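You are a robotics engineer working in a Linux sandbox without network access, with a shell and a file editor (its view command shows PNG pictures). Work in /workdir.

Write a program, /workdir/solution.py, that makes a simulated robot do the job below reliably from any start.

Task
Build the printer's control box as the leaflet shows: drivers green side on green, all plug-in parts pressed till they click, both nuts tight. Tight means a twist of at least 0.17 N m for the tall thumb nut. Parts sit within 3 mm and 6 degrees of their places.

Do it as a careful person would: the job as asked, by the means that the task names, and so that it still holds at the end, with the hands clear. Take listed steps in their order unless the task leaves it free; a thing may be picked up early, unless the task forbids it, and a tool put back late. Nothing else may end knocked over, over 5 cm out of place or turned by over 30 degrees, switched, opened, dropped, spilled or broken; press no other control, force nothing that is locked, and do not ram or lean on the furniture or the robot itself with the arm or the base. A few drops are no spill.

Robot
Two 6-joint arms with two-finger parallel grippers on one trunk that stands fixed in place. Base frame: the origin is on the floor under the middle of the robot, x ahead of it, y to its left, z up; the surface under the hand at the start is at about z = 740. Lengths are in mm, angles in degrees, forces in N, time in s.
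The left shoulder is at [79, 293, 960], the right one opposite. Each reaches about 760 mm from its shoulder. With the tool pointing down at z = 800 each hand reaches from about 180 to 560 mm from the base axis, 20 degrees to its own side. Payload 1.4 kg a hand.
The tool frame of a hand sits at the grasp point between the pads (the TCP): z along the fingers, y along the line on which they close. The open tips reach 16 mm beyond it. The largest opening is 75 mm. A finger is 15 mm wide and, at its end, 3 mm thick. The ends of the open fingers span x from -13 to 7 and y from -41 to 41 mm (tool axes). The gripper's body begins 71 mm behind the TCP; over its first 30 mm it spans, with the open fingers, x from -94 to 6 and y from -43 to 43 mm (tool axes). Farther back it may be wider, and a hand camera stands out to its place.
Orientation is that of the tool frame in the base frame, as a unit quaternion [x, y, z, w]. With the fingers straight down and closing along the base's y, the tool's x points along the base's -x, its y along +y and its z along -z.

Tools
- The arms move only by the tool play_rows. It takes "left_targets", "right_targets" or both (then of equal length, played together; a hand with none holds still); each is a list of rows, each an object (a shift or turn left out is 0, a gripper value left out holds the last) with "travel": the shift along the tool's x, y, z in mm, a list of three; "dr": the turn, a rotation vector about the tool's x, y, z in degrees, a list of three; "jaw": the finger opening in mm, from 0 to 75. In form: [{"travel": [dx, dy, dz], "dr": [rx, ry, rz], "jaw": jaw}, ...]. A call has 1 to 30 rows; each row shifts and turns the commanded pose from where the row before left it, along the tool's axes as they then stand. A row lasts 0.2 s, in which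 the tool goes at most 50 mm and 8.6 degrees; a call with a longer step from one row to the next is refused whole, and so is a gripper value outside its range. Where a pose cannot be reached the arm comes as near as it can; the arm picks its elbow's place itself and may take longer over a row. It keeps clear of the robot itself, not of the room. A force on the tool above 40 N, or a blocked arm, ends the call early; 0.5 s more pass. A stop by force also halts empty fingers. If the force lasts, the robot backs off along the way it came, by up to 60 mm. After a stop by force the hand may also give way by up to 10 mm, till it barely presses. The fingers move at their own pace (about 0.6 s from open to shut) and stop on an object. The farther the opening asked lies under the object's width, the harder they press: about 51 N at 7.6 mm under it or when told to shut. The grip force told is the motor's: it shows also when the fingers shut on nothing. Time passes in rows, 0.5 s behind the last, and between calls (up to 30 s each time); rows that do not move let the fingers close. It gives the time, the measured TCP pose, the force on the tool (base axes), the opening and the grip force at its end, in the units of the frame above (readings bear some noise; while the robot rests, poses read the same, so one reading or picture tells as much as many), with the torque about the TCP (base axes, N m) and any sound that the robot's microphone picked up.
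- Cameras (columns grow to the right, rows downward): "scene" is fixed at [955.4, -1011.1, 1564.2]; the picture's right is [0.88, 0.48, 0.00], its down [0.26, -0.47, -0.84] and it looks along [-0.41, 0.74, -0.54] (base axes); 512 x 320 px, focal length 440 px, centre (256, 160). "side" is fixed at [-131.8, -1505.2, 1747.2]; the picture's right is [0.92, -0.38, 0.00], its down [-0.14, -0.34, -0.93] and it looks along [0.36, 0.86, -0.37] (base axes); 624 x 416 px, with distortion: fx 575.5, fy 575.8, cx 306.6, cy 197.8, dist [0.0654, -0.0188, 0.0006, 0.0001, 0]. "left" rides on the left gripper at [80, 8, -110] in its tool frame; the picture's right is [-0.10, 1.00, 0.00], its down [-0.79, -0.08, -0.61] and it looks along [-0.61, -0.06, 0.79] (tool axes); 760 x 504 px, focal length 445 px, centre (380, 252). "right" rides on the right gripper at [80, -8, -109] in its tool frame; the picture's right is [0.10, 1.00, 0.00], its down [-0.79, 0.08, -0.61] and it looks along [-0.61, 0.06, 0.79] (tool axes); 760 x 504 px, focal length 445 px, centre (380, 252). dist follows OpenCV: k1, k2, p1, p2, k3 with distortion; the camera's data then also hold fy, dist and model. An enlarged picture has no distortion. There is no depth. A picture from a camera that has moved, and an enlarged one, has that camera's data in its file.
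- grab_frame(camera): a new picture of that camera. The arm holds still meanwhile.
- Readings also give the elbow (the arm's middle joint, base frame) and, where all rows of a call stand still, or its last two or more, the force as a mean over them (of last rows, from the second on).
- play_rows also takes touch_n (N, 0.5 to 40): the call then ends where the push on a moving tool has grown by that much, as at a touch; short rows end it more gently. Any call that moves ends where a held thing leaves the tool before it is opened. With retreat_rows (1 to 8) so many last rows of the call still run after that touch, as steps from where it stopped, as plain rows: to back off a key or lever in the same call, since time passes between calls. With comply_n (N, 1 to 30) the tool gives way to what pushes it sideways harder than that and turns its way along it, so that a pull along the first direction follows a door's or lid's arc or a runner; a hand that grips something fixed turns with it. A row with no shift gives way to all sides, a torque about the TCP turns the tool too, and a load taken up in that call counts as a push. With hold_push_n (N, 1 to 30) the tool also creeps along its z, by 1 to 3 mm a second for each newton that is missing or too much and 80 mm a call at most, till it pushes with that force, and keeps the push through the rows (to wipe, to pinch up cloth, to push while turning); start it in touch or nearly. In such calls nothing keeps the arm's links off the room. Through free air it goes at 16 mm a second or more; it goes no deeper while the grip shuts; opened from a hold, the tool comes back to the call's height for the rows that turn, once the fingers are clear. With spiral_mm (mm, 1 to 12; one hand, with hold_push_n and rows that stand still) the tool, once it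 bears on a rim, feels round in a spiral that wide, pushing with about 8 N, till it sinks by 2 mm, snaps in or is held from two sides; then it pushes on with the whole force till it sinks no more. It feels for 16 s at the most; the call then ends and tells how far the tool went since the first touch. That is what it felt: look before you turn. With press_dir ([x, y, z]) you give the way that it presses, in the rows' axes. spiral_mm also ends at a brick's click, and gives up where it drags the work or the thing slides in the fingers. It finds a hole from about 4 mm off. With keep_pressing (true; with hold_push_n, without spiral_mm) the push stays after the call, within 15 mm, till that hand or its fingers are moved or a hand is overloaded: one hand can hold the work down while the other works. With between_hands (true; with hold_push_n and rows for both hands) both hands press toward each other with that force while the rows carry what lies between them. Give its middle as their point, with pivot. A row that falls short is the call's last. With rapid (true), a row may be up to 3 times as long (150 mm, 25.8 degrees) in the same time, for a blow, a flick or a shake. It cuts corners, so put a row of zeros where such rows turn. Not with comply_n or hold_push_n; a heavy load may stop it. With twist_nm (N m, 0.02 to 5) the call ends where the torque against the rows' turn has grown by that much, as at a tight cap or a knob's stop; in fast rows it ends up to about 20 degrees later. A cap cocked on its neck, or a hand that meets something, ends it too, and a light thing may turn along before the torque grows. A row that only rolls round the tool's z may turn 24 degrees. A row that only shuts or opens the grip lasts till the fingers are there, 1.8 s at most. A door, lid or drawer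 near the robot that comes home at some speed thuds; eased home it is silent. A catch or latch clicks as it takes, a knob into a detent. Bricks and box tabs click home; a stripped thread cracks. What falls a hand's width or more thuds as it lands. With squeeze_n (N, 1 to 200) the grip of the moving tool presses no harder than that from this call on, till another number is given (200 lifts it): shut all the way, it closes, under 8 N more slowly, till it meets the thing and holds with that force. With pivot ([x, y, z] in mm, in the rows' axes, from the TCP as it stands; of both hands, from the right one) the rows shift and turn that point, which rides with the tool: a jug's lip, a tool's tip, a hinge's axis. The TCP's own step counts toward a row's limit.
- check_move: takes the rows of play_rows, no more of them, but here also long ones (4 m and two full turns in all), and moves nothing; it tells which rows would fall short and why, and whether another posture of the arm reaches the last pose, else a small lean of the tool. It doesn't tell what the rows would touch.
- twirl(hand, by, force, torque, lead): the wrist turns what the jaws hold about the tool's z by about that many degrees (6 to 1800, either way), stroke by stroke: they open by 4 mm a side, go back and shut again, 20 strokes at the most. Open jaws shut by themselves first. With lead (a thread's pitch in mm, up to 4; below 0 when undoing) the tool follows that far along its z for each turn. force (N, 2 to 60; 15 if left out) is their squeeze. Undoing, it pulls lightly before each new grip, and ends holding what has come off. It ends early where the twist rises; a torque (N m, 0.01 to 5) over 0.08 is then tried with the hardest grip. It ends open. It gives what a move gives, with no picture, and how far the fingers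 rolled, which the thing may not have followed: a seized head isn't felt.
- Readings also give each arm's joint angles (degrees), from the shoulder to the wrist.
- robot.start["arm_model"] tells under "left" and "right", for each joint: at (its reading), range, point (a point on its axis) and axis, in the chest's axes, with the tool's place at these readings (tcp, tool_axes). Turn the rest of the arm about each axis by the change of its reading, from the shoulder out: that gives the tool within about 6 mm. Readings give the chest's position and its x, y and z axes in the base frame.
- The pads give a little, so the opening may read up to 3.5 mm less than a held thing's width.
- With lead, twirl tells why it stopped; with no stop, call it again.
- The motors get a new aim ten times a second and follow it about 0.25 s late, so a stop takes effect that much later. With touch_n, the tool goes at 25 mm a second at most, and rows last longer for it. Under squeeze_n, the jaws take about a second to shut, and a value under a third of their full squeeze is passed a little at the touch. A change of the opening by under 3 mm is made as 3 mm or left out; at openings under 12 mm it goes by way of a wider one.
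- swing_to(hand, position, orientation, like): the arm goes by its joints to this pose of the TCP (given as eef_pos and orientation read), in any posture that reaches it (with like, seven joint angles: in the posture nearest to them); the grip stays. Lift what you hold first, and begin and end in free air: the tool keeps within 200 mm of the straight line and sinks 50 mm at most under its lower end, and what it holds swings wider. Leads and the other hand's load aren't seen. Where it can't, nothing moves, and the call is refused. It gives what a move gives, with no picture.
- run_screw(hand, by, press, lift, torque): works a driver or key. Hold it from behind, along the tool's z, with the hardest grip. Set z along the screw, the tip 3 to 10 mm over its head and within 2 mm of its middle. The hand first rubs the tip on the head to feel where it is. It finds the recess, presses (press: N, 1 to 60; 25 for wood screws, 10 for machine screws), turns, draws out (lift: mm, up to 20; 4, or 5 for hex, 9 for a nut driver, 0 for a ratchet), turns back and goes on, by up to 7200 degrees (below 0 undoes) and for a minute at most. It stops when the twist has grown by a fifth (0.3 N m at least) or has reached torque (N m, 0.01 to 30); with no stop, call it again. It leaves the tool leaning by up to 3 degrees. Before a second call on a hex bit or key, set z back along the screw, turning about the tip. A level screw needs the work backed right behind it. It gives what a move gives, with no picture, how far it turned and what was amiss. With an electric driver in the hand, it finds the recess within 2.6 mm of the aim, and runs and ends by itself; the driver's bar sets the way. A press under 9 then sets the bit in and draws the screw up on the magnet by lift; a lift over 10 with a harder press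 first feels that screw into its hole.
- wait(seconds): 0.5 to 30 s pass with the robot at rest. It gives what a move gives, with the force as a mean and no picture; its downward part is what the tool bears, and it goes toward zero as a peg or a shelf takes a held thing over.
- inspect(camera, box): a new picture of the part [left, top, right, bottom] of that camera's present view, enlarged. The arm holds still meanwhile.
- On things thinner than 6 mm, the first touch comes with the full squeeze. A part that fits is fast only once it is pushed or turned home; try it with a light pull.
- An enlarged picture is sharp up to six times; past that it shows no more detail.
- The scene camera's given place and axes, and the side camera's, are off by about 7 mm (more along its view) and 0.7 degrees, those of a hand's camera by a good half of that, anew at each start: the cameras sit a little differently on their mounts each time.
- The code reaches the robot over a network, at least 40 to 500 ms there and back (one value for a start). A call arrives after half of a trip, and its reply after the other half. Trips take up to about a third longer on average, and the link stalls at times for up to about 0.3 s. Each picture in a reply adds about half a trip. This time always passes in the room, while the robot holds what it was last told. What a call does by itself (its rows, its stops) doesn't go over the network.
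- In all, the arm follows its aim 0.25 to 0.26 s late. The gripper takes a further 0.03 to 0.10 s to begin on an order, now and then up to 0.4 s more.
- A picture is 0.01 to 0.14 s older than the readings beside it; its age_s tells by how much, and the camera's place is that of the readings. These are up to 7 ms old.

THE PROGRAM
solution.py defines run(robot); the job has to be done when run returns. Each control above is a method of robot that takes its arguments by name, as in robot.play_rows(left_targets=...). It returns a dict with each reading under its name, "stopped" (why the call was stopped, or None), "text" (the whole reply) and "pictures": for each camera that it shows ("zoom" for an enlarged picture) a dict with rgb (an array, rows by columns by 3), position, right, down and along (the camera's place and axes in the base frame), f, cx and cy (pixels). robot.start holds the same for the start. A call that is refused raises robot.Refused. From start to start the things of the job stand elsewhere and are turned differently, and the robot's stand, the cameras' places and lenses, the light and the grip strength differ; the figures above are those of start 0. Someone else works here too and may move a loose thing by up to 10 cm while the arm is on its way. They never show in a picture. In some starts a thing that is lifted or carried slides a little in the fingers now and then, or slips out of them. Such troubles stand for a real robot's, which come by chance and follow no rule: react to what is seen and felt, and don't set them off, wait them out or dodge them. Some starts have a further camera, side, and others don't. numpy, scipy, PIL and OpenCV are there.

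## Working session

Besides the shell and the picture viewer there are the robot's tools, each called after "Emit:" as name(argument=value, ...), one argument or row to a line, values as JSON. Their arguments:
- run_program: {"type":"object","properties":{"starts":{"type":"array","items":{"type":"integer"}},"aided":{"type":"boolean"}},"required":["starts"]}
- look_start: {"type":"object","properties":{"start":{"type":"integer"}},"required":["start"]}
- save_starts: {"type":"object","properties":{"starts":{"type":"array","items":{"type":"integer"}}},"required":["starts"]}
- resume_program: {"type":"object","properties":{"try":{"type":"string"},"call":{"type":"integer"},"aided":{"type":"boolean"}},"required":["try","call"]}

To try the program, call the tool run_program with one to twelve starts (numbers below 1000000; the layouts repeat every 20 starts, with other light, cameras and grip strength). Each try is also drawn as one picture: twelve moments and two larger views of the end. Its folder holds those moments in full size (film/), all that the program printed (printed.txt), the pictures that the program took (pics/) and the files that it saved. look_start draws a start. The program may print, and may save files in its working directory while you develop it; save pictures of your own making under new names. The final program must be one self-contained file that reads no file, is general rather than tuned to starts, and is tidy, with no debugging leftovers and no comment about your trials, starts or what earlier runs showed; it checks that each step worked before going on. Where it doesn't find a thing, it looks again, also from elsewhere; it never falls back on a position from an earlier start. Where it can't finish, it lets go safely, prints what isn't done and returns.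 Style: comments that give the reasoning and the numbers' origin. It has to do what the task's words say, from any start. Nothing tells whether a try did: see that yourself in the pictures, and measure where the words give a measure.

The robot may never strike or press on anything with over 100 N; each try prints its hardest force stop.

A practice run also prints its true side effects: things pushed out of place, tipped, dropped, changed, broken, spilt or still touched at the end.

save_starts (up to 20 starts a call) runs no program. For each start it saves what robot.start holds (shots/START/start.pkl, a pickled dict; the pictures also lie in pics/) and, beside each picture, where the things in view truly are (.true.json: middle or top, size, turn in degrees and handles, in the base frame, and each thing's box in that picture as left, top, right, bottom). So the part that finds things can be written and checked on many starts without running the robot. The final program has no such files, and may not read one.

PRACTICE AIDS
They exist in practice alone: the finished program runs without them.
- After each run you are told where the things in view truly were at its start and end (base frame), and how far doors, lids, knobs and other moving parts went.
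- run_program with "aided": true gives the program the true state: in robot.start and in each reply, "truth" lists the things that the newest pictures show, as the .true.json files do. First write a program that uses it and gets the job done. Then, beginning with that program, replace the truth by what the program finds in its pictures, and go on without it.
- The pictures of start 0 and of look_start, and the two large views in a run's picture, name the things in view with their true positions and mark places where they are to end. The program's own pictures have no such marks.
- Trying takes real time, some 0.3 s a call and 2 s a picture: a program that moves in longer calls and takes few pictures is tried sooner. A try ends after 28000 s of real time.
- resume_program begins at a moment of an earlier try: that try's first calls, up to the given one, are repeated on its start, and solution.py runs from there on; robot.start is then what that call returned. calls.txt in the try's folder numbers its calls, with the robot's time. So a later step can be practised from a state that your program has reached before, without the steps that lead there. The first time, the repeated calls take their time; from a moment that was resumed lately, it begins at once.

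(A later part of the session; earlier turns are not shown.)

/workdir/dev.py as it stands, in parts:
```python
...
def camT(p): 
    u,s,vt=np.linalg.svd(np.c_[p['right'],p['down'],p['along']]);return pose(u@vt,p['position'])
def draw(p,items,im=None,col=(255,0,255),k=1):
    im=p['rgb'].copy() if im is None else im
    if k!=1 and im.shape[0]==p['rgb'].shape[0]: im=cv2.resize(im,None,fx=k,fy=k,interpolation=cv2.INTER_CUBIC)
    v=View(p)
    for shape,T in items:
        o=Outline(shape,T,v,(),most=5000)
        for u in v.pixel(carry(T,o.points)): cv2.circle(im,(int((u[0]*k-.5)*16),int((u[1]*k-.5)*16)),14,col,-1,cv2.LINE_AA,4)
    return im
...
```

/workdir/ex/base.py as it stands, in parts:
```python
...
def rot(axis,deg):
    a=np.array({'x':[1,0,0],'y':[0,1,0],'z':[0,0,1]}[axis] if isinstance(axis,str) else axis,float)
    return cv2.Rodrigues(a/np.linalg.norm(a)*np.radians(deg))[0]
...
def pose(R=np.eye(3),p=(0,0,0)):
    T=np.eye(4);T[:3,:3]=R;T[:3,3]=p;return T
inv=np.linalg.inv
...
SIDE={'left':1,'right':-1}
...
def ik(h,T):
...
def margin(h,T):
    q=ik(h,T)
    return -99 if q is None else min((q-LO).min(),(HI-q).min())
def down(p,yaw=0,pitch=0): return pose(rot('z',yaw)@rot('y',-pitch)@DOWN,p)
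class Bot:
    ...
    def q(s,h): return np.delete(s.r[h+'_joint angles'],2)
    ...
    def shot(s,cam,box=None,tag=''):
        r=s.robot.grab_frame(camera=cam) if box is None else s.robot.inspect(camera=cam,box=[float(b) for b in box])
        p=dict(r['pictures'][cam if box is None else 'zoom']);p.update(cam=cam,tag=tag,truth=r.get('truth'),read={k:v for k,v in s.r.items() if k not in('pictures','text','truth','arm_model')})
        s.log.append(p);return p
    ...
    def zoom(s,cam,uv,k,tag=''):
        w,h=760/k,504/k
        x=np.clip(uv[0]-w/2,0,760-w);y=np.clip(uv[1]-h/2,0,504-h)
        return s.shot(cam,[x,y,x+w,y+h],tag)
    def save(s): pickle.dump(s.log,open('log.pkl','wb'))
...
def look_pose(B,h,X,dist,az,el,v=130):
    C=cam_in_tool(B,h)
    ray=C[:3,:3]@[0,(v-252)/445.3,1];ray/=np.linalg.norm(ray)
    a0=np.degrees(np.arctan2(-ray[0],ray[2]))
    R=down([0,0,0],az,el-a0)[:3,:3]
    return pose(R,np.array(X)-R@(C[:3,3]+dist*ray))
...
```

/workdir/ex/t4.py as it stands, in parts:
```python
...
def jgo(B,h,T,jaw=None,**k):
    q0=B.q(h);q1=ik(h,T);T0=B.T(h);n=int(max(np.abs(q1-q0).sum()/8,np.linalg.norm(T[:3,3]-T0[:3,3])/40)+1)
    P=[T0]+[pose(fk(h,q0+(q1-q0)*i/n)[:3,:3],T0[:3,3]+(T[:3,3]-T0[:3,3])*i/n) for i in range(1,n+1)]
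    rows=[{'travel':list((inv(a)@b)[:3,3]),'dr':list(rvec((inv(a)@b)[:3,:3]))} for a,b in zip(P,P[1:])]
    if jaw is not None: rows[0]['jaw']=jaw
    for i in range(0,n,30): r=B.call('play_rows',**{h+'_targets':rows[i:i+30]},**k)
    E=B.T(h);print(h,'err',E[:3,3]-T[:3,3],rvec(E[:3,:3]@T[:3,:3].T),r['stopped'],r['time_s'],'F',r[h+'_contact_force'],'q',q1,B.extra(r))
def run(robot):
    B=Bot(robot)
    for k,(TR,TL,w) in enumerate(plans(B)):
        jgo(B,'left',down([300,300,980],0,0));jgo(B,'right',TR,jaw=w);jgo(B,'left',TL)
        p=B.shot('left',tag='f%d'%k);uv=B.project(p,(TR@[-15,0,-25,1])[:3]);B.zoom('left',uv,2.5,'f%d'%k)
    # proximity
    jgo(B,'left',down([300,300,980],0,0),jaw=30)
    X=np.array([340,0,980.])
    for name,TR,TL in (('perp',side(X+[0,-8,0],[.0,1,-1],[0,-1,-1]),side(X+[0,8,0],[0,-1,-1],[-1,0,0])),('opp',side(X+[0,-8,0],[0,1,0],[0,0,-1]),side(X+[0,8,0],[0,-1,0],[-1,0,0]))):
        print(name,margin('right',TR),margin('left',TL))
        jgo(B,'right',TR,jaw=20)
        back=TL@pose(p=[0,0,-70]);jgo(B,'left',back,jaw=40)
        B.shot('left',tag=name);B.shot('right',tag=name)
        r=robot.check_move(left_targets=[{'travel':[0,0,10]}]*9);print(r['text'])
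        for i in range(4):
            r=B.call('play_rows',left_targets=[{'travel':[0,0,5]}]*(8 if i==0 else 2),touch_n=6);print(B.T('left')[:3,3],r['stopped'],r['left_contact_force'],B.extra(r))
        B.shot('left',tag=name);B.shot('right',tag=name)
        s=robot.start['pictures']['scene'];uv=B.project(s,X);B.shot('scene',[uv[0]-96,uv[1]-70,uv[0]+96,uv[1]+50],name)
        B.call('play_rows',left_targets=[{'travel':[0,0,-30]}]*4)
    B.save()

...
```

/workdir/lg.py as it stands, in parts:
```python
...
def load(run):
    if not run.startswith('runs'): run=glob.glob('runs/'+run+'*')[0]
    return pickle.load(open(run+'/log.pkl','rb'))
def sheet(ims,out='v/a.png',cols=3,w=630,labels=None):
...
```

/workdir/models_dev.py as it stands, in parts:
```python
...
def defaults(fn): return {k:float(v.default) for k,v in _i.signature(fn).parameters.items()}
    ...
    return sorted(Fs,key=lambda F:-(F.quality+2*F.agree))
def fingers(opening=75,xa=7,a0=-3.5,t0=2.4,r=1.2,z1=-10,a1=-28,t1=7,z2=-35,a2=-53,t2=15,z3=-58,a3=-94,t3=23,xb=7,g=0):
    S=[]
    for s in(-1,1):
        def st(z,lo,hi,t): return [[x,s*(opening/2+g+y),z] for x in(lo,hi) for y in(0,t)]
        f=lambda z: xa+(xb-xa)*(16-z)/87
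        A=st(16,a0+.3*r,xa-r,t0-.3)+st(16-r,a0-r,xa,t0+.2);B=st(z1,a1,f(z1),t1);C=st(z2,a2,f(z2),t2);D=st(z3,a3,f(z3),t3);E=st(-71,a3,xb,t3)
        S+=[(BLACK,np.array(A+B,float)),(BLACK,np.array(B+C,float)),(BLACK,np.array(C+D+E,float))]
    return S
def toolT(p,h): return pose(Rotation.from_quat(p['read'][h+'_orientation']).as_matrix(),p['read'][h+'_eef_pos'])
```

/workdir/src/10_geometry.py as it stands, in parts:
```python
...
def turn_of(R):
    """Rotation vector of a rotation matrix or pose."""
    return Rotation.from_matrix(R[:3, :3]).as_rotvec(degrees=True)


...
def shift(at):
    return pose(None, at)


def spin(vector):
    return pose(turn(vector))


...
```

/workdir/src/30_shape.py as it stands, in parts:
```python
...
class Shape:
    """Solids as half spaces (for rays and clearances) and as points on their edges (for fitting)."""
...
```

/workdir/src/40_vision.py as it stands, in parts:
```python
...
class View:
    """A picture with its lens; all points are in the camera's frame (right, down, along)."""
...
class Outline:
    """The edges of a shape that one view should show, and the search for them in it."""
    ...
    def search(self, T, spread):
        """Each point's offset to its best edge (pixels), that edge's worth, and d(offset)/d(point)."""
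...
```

View /workdir/v/a.png

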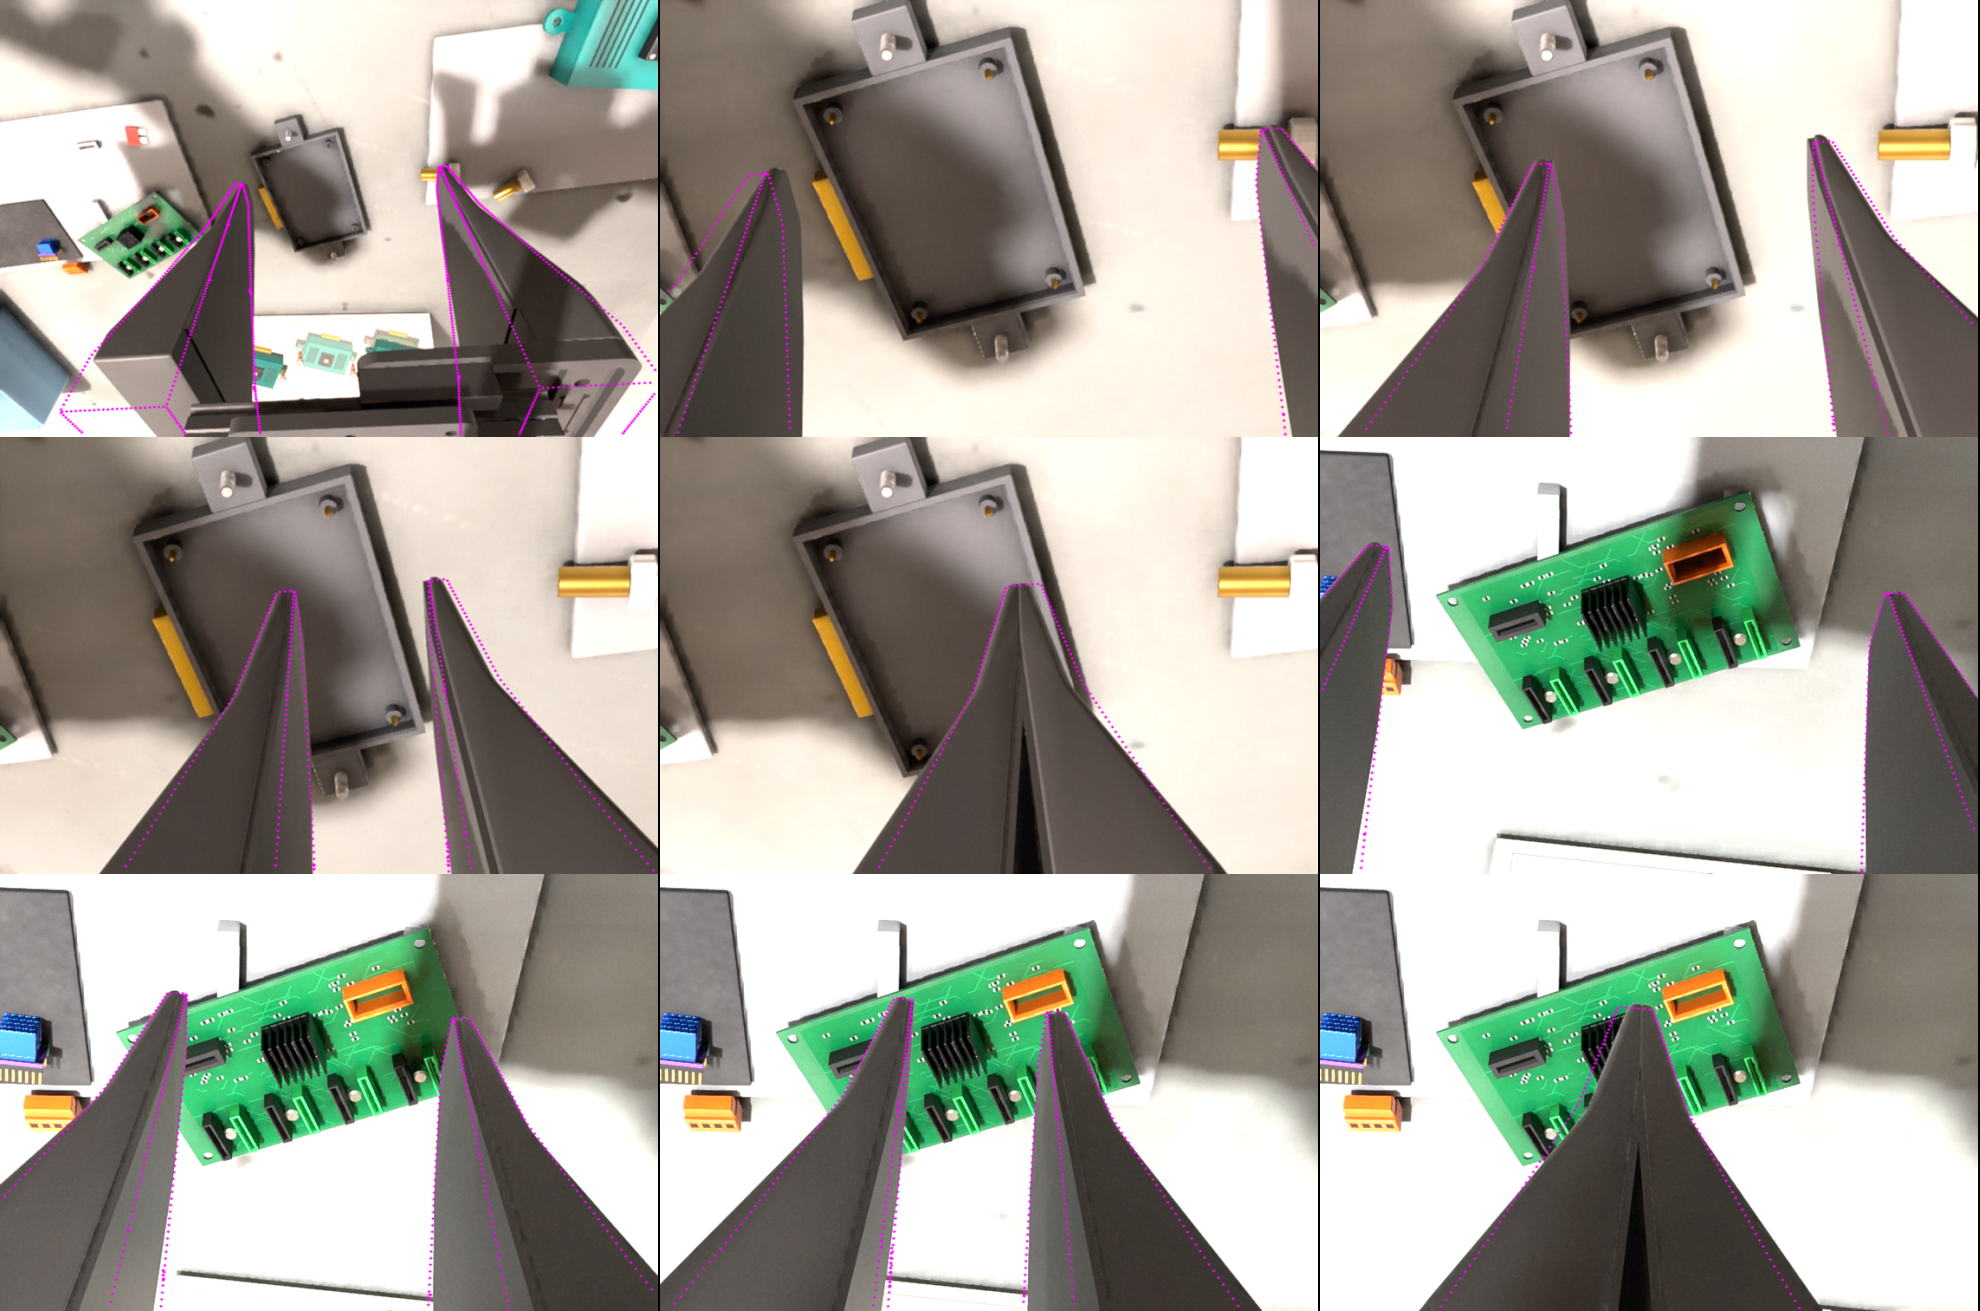

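```bash
cd /workdir && python - <<'E'
s=open('models_dev.py').read()
a=s.index('def fingers(');b=s.index('def toolT')
s=s[:a]+'''def fingers(opening=75,xa=7,a0=-3.5,t0=2.4,r=1.2,z1=-10,a1=-28,t1=6.3,z2=-35,a2=-53,t2=17,z3=-58,a3=-94,t3=26,xb=7,g=0,g1=0.01,g2=1,g3=2):
    S=[]
    for s in(-1,1):
        def st(z,lo,hi,g,t): return [[x,s*(opening/2+y),z] for x in(lo,hi) for y in(g,t)]
        f=lambda z: xa+(xb-xa)*(16-z)/87
        A=st(16,a0+.3*r,xa-r,g,t0-.3)+st(16-r,a0-r,xa,g,t0+.2);B=st(z1,a1,f(z1),g1,t1);C=st(z2,a2,f(z2),g2,t2);D=st(z3,a3,f(z3),g3,t3);E=st(-71,a3,xb,g3,t3)
        S+=[(BLACK,np.array(A+B,float)),(BLACK,np.array(B+C,float)),(BLACK,np.array(C+D+E,float))]
    return S
def refine2(fn,P,groups,fixed,spread=1.0,iters=3,prior=2.0,step=1.0):
    """groups: [[(picture, kwargs)...], T, T_prior, doubt]; silhouettes only"""
    names=[k for k in P if k not in fixed];P=dict(P)
    for it in range(iters):
        n=len(names);H=np.zeros((n+6*len(groups),)*2);H[:n,:n]+=np.eye(n)/prior**2;g0=np.zeros(len(H));data=[];q=[]
        for gi,(items,T,Tp,doubt) in enumerate(groups):
            k6=1/np.r_[np.ones(3)*doubt[0],np.radians(np.ones(3)*doubt[1])]**2*25;sl6=slice(n+6*gi,n+6*gi+6)
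            H[sl6,sl6]+=np.diag(k6);d=inv(T)@Tp;g0[sl6]=k6*np.r_[d[:3,3],np.radians(turn_of(d))]
            for p,kw in items:
                sol=fn(**P,**kw);sh=Shape(sol,step);C=sh.corners;own=np.concatenate([[i]*len(c) for i,(_,c) in enumerate(sol)])
                dC=np.array([(np.vstack([c for _,c in fn(**{**P,k:P[k]+.01},**kw)])-C)/.01 for k in names])
                v=View(p);o=Outline(sh,T,v,(),3000);px=max(2,spread*v.f/norm(T[:3,3]));off,w,sl=o.search(T,px);sl=sl@T[:3,:3]
                w=w*((o.one==UNKNOWN)|(o.other==UNKNOWN))*(o.points[:,2]>-45)*(o.weights>0)
                key={tuple(x):i for i,x in enumerate(sh.points)};dP=np.zeros((len(off),3,n))
                for j,(x,t) in enumerate(zip(o.points,o.tangents)):
                    ids=np.flatnonzero(own==sh.owner[sh.faces[key[tuple(x)],0]]);d=C[ids]-x;s=d@t;on=norm(d-s[:,None]*t,axis=1)<1e-4
                    a,b=ids[on][s[on].argmin()],ids[on][s[on].argmax()];f=-s[on].min()/(s[on].max()-s[on].min())
                    dP[j]=((1-f)*dC[:,a]+f*dC[:,b]).T
                J=np.zeros((len(off),len(H)));J[:,:n]=np.einsum('nj,njk->nk',sl,dP);J[:,sl6]=np.c_[sl,np.cross(o.points,sl)]
                data.append((J,off,w,px));q.append(np.median(np.abs(off[w>.2])) if (w>.2).any() else -1)
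        x=np.zeros(len(H))
        for k in range(8):
            HH=H.copy();g=g0.copy()
            for J,off,w,px in data:
                s=max(1,px/2**(k/2));ww=.2*w/(1+((off-J@x)/s)**2);HH+=(J.T*ww)@J;g+=(J.T*ww)@off
            x=np.linalg.solve(HH,g)
        for k,d in zip(names,x): P[k]+=d
        for gi,G in enumerate(groups):
            s=x[n+6*gi:n+6*gi+6];G[1]=G[1]@shift(s[:3])@spin(np.degrees(s[3:]))
    print('median px',np.round(q,1));print(', '.join(f'{k}={P[k]:.2f}' for k in names))
    return P
'''+s[b:]
open('models_dev.py','w').write(s)
E
cat > /tmp/f3.py <<'E'
import sys;sys.path.insert(0,'/workdir')
from models_dev import *
L=load('006');M=load('007');G=[]
P=defaults(fingers);del P['opening']
def grp(ps,h,T=None,doubt=(4,.4),sp=5):
    p=ps[0];T0=inv(camT(p))@toolT(p,h);w=lambda p:p['read'][h+'_grip_width']
    F=fit(Shape(fingers(w(p)),1.0),T0 if T is None else T0@T,[View(p)],sp,doubt=doubt)
    return [[(p,dict(opening=w(p))) for p in ps],F.T,T0 if T is None else F.T,doubt]
G=[grp([L[i] for i in (0,1,2,3,4,5,7)],'left'),grp([L[i] for i in (8,9,10,11,12,13,15)],'right')]
for s in range(0,20,2):
    st=pickle.load(open(f'shots/{s}/start.pkl','rb'))
    for h in('left','right'):
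        p=dict(st['pictures'][h],read=st);G.append(grp([p],h))
G+=[grp([M[1],M[0]],'right',shift([19.5,0,-28])@spin([0,2,0]),(10,6),2),grp([M[3],M[2]],'right',shift([0,0,-24.5])@spin([0,-4,0]),(10,6),2),grp([M[7],M[6]],'right',shift([0,-11,-10]),(10,6),3)]
for sp in (1.5,.8,.5): P=refine2(fingers,P,G,('xa','r','z3','a3'),sp,2)
for g in G: d=inv(g[1])@g[2];print(d[:3,3],turn_of(d))
pickle.dump(P,open('v/fingers.pkl','wb'))
ims=[draw(p,[(Shape(fingers(**P,**kw),1.0),g[1])],cv2.convertScaleAbs(p['rgb'],alpha=1.7)) for g,j in ((G[0],0),(G[0],1),(G[0],5),(G[1],1),(G[1],3),(G[1],6),(G[-3],0),(G[-2],0),(G[-1],0)) for p,kw in [g[0][j]]]
sheet(ims,cols=3,w=660)
E
python /tmp/f3.py
```

```text
median px [0.4 1.8 0.3 0.5 0.5 1.  5.1 0.3 0.7 0.3 0.5 0.4 0.8 6.7 0.5 0.4 0.3 0.4 0.3 0.3 0.3 0.2 0.4 2.3 0.2 0.4 0.3 0.6 0.3 1.8 0.3 0.5 0.7 0.5 0.4 0.3 0.4 0.4 1.  0.5]
a0=-4.91, t0=2.06, z1=-10.22, a1=-27.97, t1=6.75, z2=-36.11, a2=-52.07, t2=17.45, t3=26.72, xb=6.74, g=-0.24, g1=0.45, g2=2.40, g3=0.97
median px [0.3 1.5 0.3 0.6 0.4 0.7 3.8 0.4 0.8 0.3 0.6 0.4 0.8 5.6 0.4 0.4 0.3 0.4 0.3 0.3 0.4 0.3 0.4 0.8 0.3 0.4 0.3 0.5 0.3 1.1 0.3 0.4 0.6 0.5 0.4 0.3 0.5 0.4 0.9 0.4]
a0=-5.00, t0=2.12, z1=-10.01, a1=-28.05, t1=6.75, z2=-35.65, a2=-51.64, t2=17.49, t3=27.10, xb=6.38, g=-0.23, g1=0.52, g2=2.41, g3=3.14
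median px [0.2 1.2 0.3 0.7 0.5 0.8 3.3 0.4 0.8 0.3 0.6 0.4 0.7 4.4 0.5 0.4 0.3 0.4 0.3 0.3 0.3 0.2 0.4 0.7 0.3 0.4 0.3 0.5 0.3 1.1 0.3 0.4 0.7 0.5 0.5 0.4 0.6 0.4 0.9 0.4]
a0=-5.11, t0=2.20, z1=-9.94, a1=-28.04, t1=6.84, z2=-34.45, a2=-50.83, t2=17.20, t3=27.38, xb=6.12, g=-0.20, g1=0.54, g2=2.42, g3=5.63
[ 4.84 -4.27 -4.9 ] [0.15 0.03 0.01]
[0.8  2.07 0.8 ] [ 0.21 -0.02 -0.18]
[ 0.04 -0.87  0.83] [-0.12 -0.    0.08]
[ 2.87 -0.81  3.42] [-0.06  0.03  0.05]
[-4.6   0.2  -0.18] [-0.02 -0.    0.  ]
[ 6.03  3.39 -1.78] [-0.06 -0.04 -0.  ]
[ 6.76 -0.03  0.63] [-0.01  0.01  0.01]
[-1.71  0.63  0.87] [ 0.02 -0.02 -0.01]
[0.36 0.58 0.31] [ 0.02  0.03 -0.03]
[ 3.82 -1.13  0.08] [ 0.04 -0.02 -0.02]
[-8.83 -1.2   0.78] [ 0.06  0.02 -0.04]
[-1.02  1.44  6.85] [-0.02  0.01  0.03]
[-2.74  4.08 -1.02] [ 0.06 -0.02 -0.06]
[ 3.52 -4.98 -3.16] [-0.05 -0.04  0.04]
[ 4.11  1.2  -0.51] [ 0.02 -0.01 -0.02]
[-0.87  0.43  1.88] [-0.02  0.05  0.02]
[-3.65  1.01 -2.68] [-0.06  0.02  0.03]
[1.95 2.42 6.12] [-0.05 -0.01  0.02]
[-3.33 -1.79 -1.08] [-0.09  0.02  0.07]
[1.39 1.31 1.55] [ 0.09 -0.   -0.06]
[ 4.38 -0.87 -3.49] [ 0.08 -0.02 -0.03]
[3.46 3.05 3.21] [-0.11  0.    0.07]
[-0.34 -1.    1.1 ] [ 3.16 -1.77 -1.29]
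[-0.26  0.68  0.99] [-2.52 -1.35  1.87]
[3.34 0.62 0.49] [-0.51  0.51  1.35]
```

View /workdir/v/a.png

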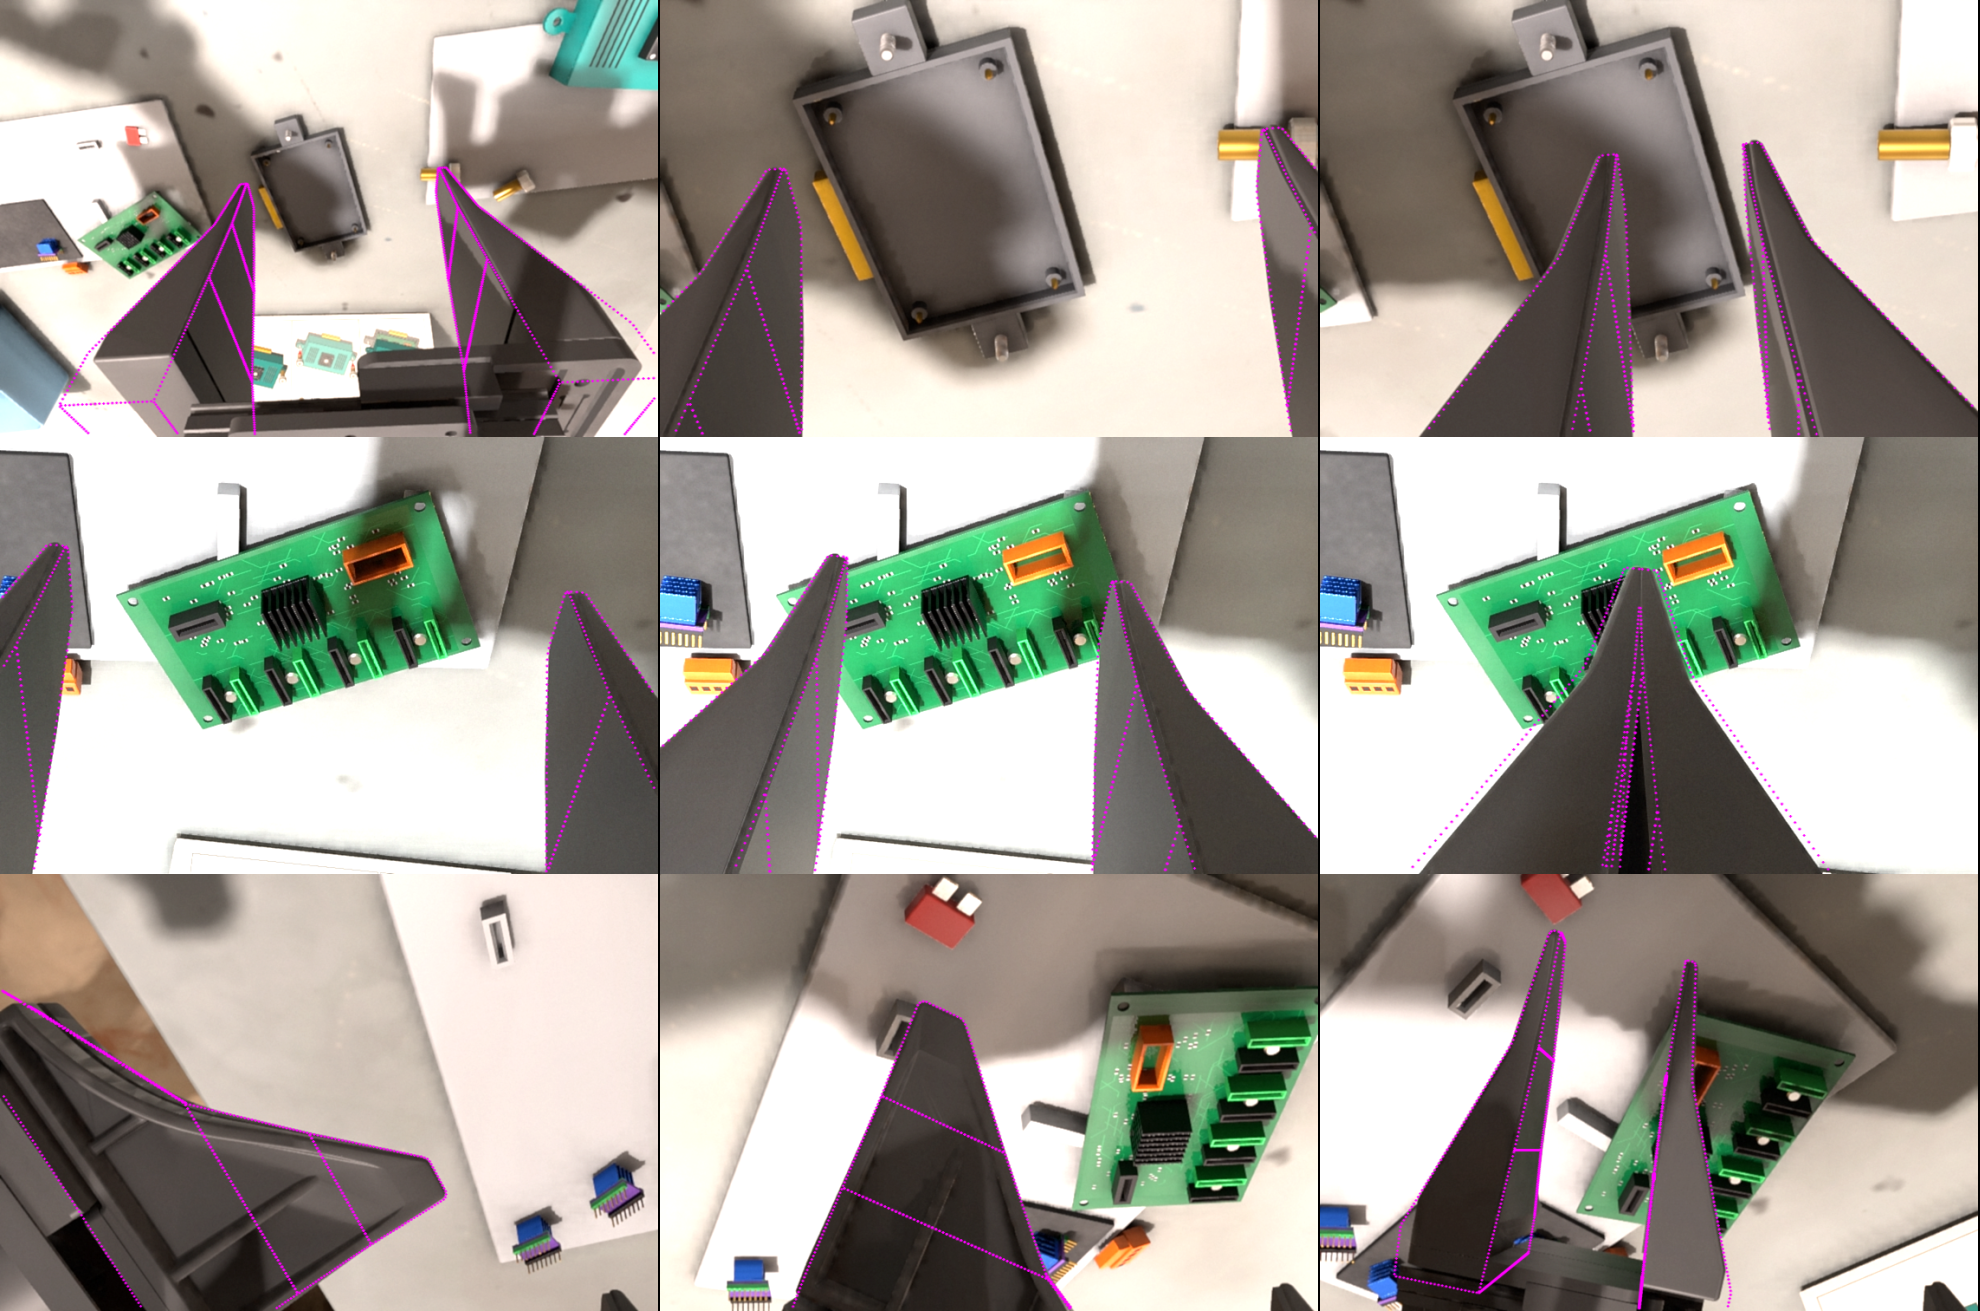

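```bash
cd /workdir && cat > truths.py <<'E'
import json,glob,numpy as np
def truth(s):
    out=[]
    for f in sorted(glob.glob(f'/workdir/shots/{s}/pics/*.true.json')):
        for t in json.load(open(f))['things']:
            if not any(o['name']==t['name'] and o['centre']==t['centre'] for o in out): out.append(t)
    return out
E
python - <<'E'
from truths import *
print(set(t['name'] for s in range(20) for t in truth(s)))
for s in range(20):
    T=truth(s);g=lambda n:[t for t in T if t['name']==n]
    f=lambda n:' '.join('(%4d %4d %4d)'%(*t['centre'][:2],t['yaw']) for t in g(n)) or '(              )'
    small=np.array([t['centre'][:2] for t in T if t['name'] in('motor driver','flat fuse','terminal block')]);nuts=np.array([t['centre'][:2] for t in g('tall thumb nut')])
    print('%2d'%s,'case',f('controller case'),'pb',f('circuit parts board'),'hb',f('fan hood board'),'leaf',f('control box leaflet'),'card',f('controller card'),'reach small %d nut %d'%(np.linalg.norm(small-[60,-300],axis=1).max(),np.linalg.norm(nuts-[60,300],axis=1).max()),'nut y %d'%nuts[:,1].min(),len(small),len(nuts))
E
```

```text
{'controller card', 'tall thumb nut', 'motor driver', 'controller case', 'control box leaflet', 'flat fuse', 'circuit parts board', 'laundry bin', 'orange t-shirt', 'terminal block', 'fan hood', 'fan hood board'}
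 0 case ( 560   50  -90) pb ( 459 -235  -86) hb ( 439  330  -90) leaf (              ) card ( 543 -188  -13) reach small 512 nut 461 nut y 180 6 2
 1 case ( 533   95   83) pb ( 460 -180  -90) hb ( 438  378  -92) leaf (              ) card ( 558  -97 -170) reach small 510 nut 410 nut y 254 6 2
 2 case ( 454  158 -168) pb ( 408 -130  -87) hb ( 362  412  -87) leaf (              ) card ( 464   -9   37) reach small 435 nut 310 nut y 316 6 2
 3 case ( 504   47 -177) pb ( 460 -230  -90) hb ( 441  321  -90) leaf (              ) card ( 466 -130 -107) reach small 511 nut 378 nut y 191 6 2
 4 case ( 600  153   88) pb ( 460 -130  -90) hb ( 485  447 -101) leaf (              ) card ( 549  -67  -84) reach small 523 nut 437 nut y 311 6 2
 5 case ( 574  154 -162) pb ( 525 -128  -87) hb ( 499  433  -87) leaf (              ) card ( 611  -59  -29) reach small 558 nut 500 nut y 286 6 2
 6 case ( 484   93   -6) pb ( 409 -175  -88) hb ( 419  410  -81) leaf (              ) card ( 494 -106  -61) reach small 314 nut 342 nut y 300 6 2
 7 case ( 442   55 -139) pb ( 453 -235  -92) hb ( 408  337  -91) leaf (              ) card ( 454 -135  -15) reach small 429 nut 306 nut y 211 6 2
 8 case ( 465  158   36) pb ( 410 -130  -90) hb ( 466  430  -92) leaf (              ) card ( 498  -27 -172) reach small 474 nut 332 nut y 300 6 2
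 9 case ( 510   50  -90) pb ( 410 -230  -90) hb ( 418  350  -86) leaf ( 733  155  -86) card ( 507 -164   70) reach small 427 nut 412 nut y 235 6 2
10 case ( 610  100  -90) pb (              ) hb ( 512  378  -82) leaf (              ) card ( 551  -80  -95) reach small 531 nut 498 nut y 250 6 2
11 case ( 434   34    4) pb ( 360 -230  -90) hb ( 328  339  -95) leaf (              ) card ( 470 -180   12) reach small 360 nut 335 nut y 192 6 2
12 case ( 370   44  140) pb ( 310 -230  -90) hb ( 314  334  -93) leaf ( 651   83  -83) card ( 399 -205   71) reach small 290 nut 327 nut y 177 6 2
13 case ( 391  101   33) pb ( 310 -180  -90) hb ( 314  406  -82) leaf ( 643  130  -92) card ( 419 -131  -46) reach small 270 nut 189 nut y 214 6 2
14 case ( 465   36  -26) pb ( 360 -230  -90) hb ( 392  321  -82) leaf ( 701  133  -92) card ( 460 -157  158) reach small 366 nut 364 nut y 231 6 2
15 case ( 353   97  -27) pb ( 315 -178  -91) hb ( 337  390  -91) leaf ( 639  169 -100) card ( 410  -91   50) reach small 384 nut 296 nut y 257 6 2
16 case ( 485   -2  -76) pb ( 360 -280  -90) hb ( 357  310  -90) leaf ( 673  -19  -90) card ( 475 -204  109) reach small 308 nut 377 nut y 158 6 2
17 case ( 463  103  -36) pb ( 413 -179  -95) hb ( 383  399  -77) leaf (              ) card ( 488  -88  -29) reach small 384 nut 273 nut y 243 6 2
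18 case ( 560  200  -90) pb ( 460  -80  -90) hb ( 473  511  -96) leaf (              ) card ( 536   14   34) reach small 517 nut 485 nut y 404 6 2
19 case ( 449  147    9) pb ( 410 -130  -90) hb ( 391  435  -91) leaf (              ) card ( 472  -64  -66) reach small 468 nut 414 nut y 295 6 2
```

```bash
cd /workdir && python - <<'E'
s=open('/workdir/ex/t4.py').read()
s=s[:s.index('def run(')]+'''
def views(B,h,X,n,rng):
    out=[]
    while len(out)<n:
        T=look_pose(B,h,X,rng.uniform(230,400),rng.uniform(-130,130),rng.uniform(5,60),100)
        T=pose(p=X)@pose(rot(T[:3,3]-X,rng.uniform(-35,35)))@pose(p=-X)@T
        if margin(h,T)>4 and T[2,3]>850 and T[0,3]<540 and (T@[80,0,-110,1])[2]>870 and (T@[-94,0,-71,1])[2]>870: out.append(T)
    out.sort(key=lambda T:ik(h,T)[5])
    return out
def run(robot):
    B=Bot(robot);rng=np.random.default_rng(1)
    X=np.array(B.truth('controller card')[0]['centre'],float)
    for h,o in(('left','right'),('right','left')):
        jgo(B,o,down([230,430*SIDE[o],980]))
        for T in views(B,h,X,18,rng):
            jgo(B,h,T);p=B.shot(h,tag='full')
            hsv=cv2.cvtColor(p['rgb'],cv2.COLOR_RGB2HSV);m=((abs(hsv[...,0]-68.)<14)&(hsv[...,1]>80)&(hsv[...,2]>30)).astype(np.uint8)
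            m=cv2.morphologyEx(m,cv2.MORPH_CLOSE,np.ones((7,7)));n,l,st,c=cv2.connectedComponentsWithStats(m)
            if n>1:
                i=1+st[1:,4].argmax();B.zoom(h,st[i,:2]+st[i,2:4]/2,min(760/st[i,2],504/st[i,3])*.85,'zoom')
    B.save()
'''
open('/workdir/ex/t5.py','w').write(s)
E
cat ex/base.py ex/t5.py > solution.py
```

```text
(no output)
```

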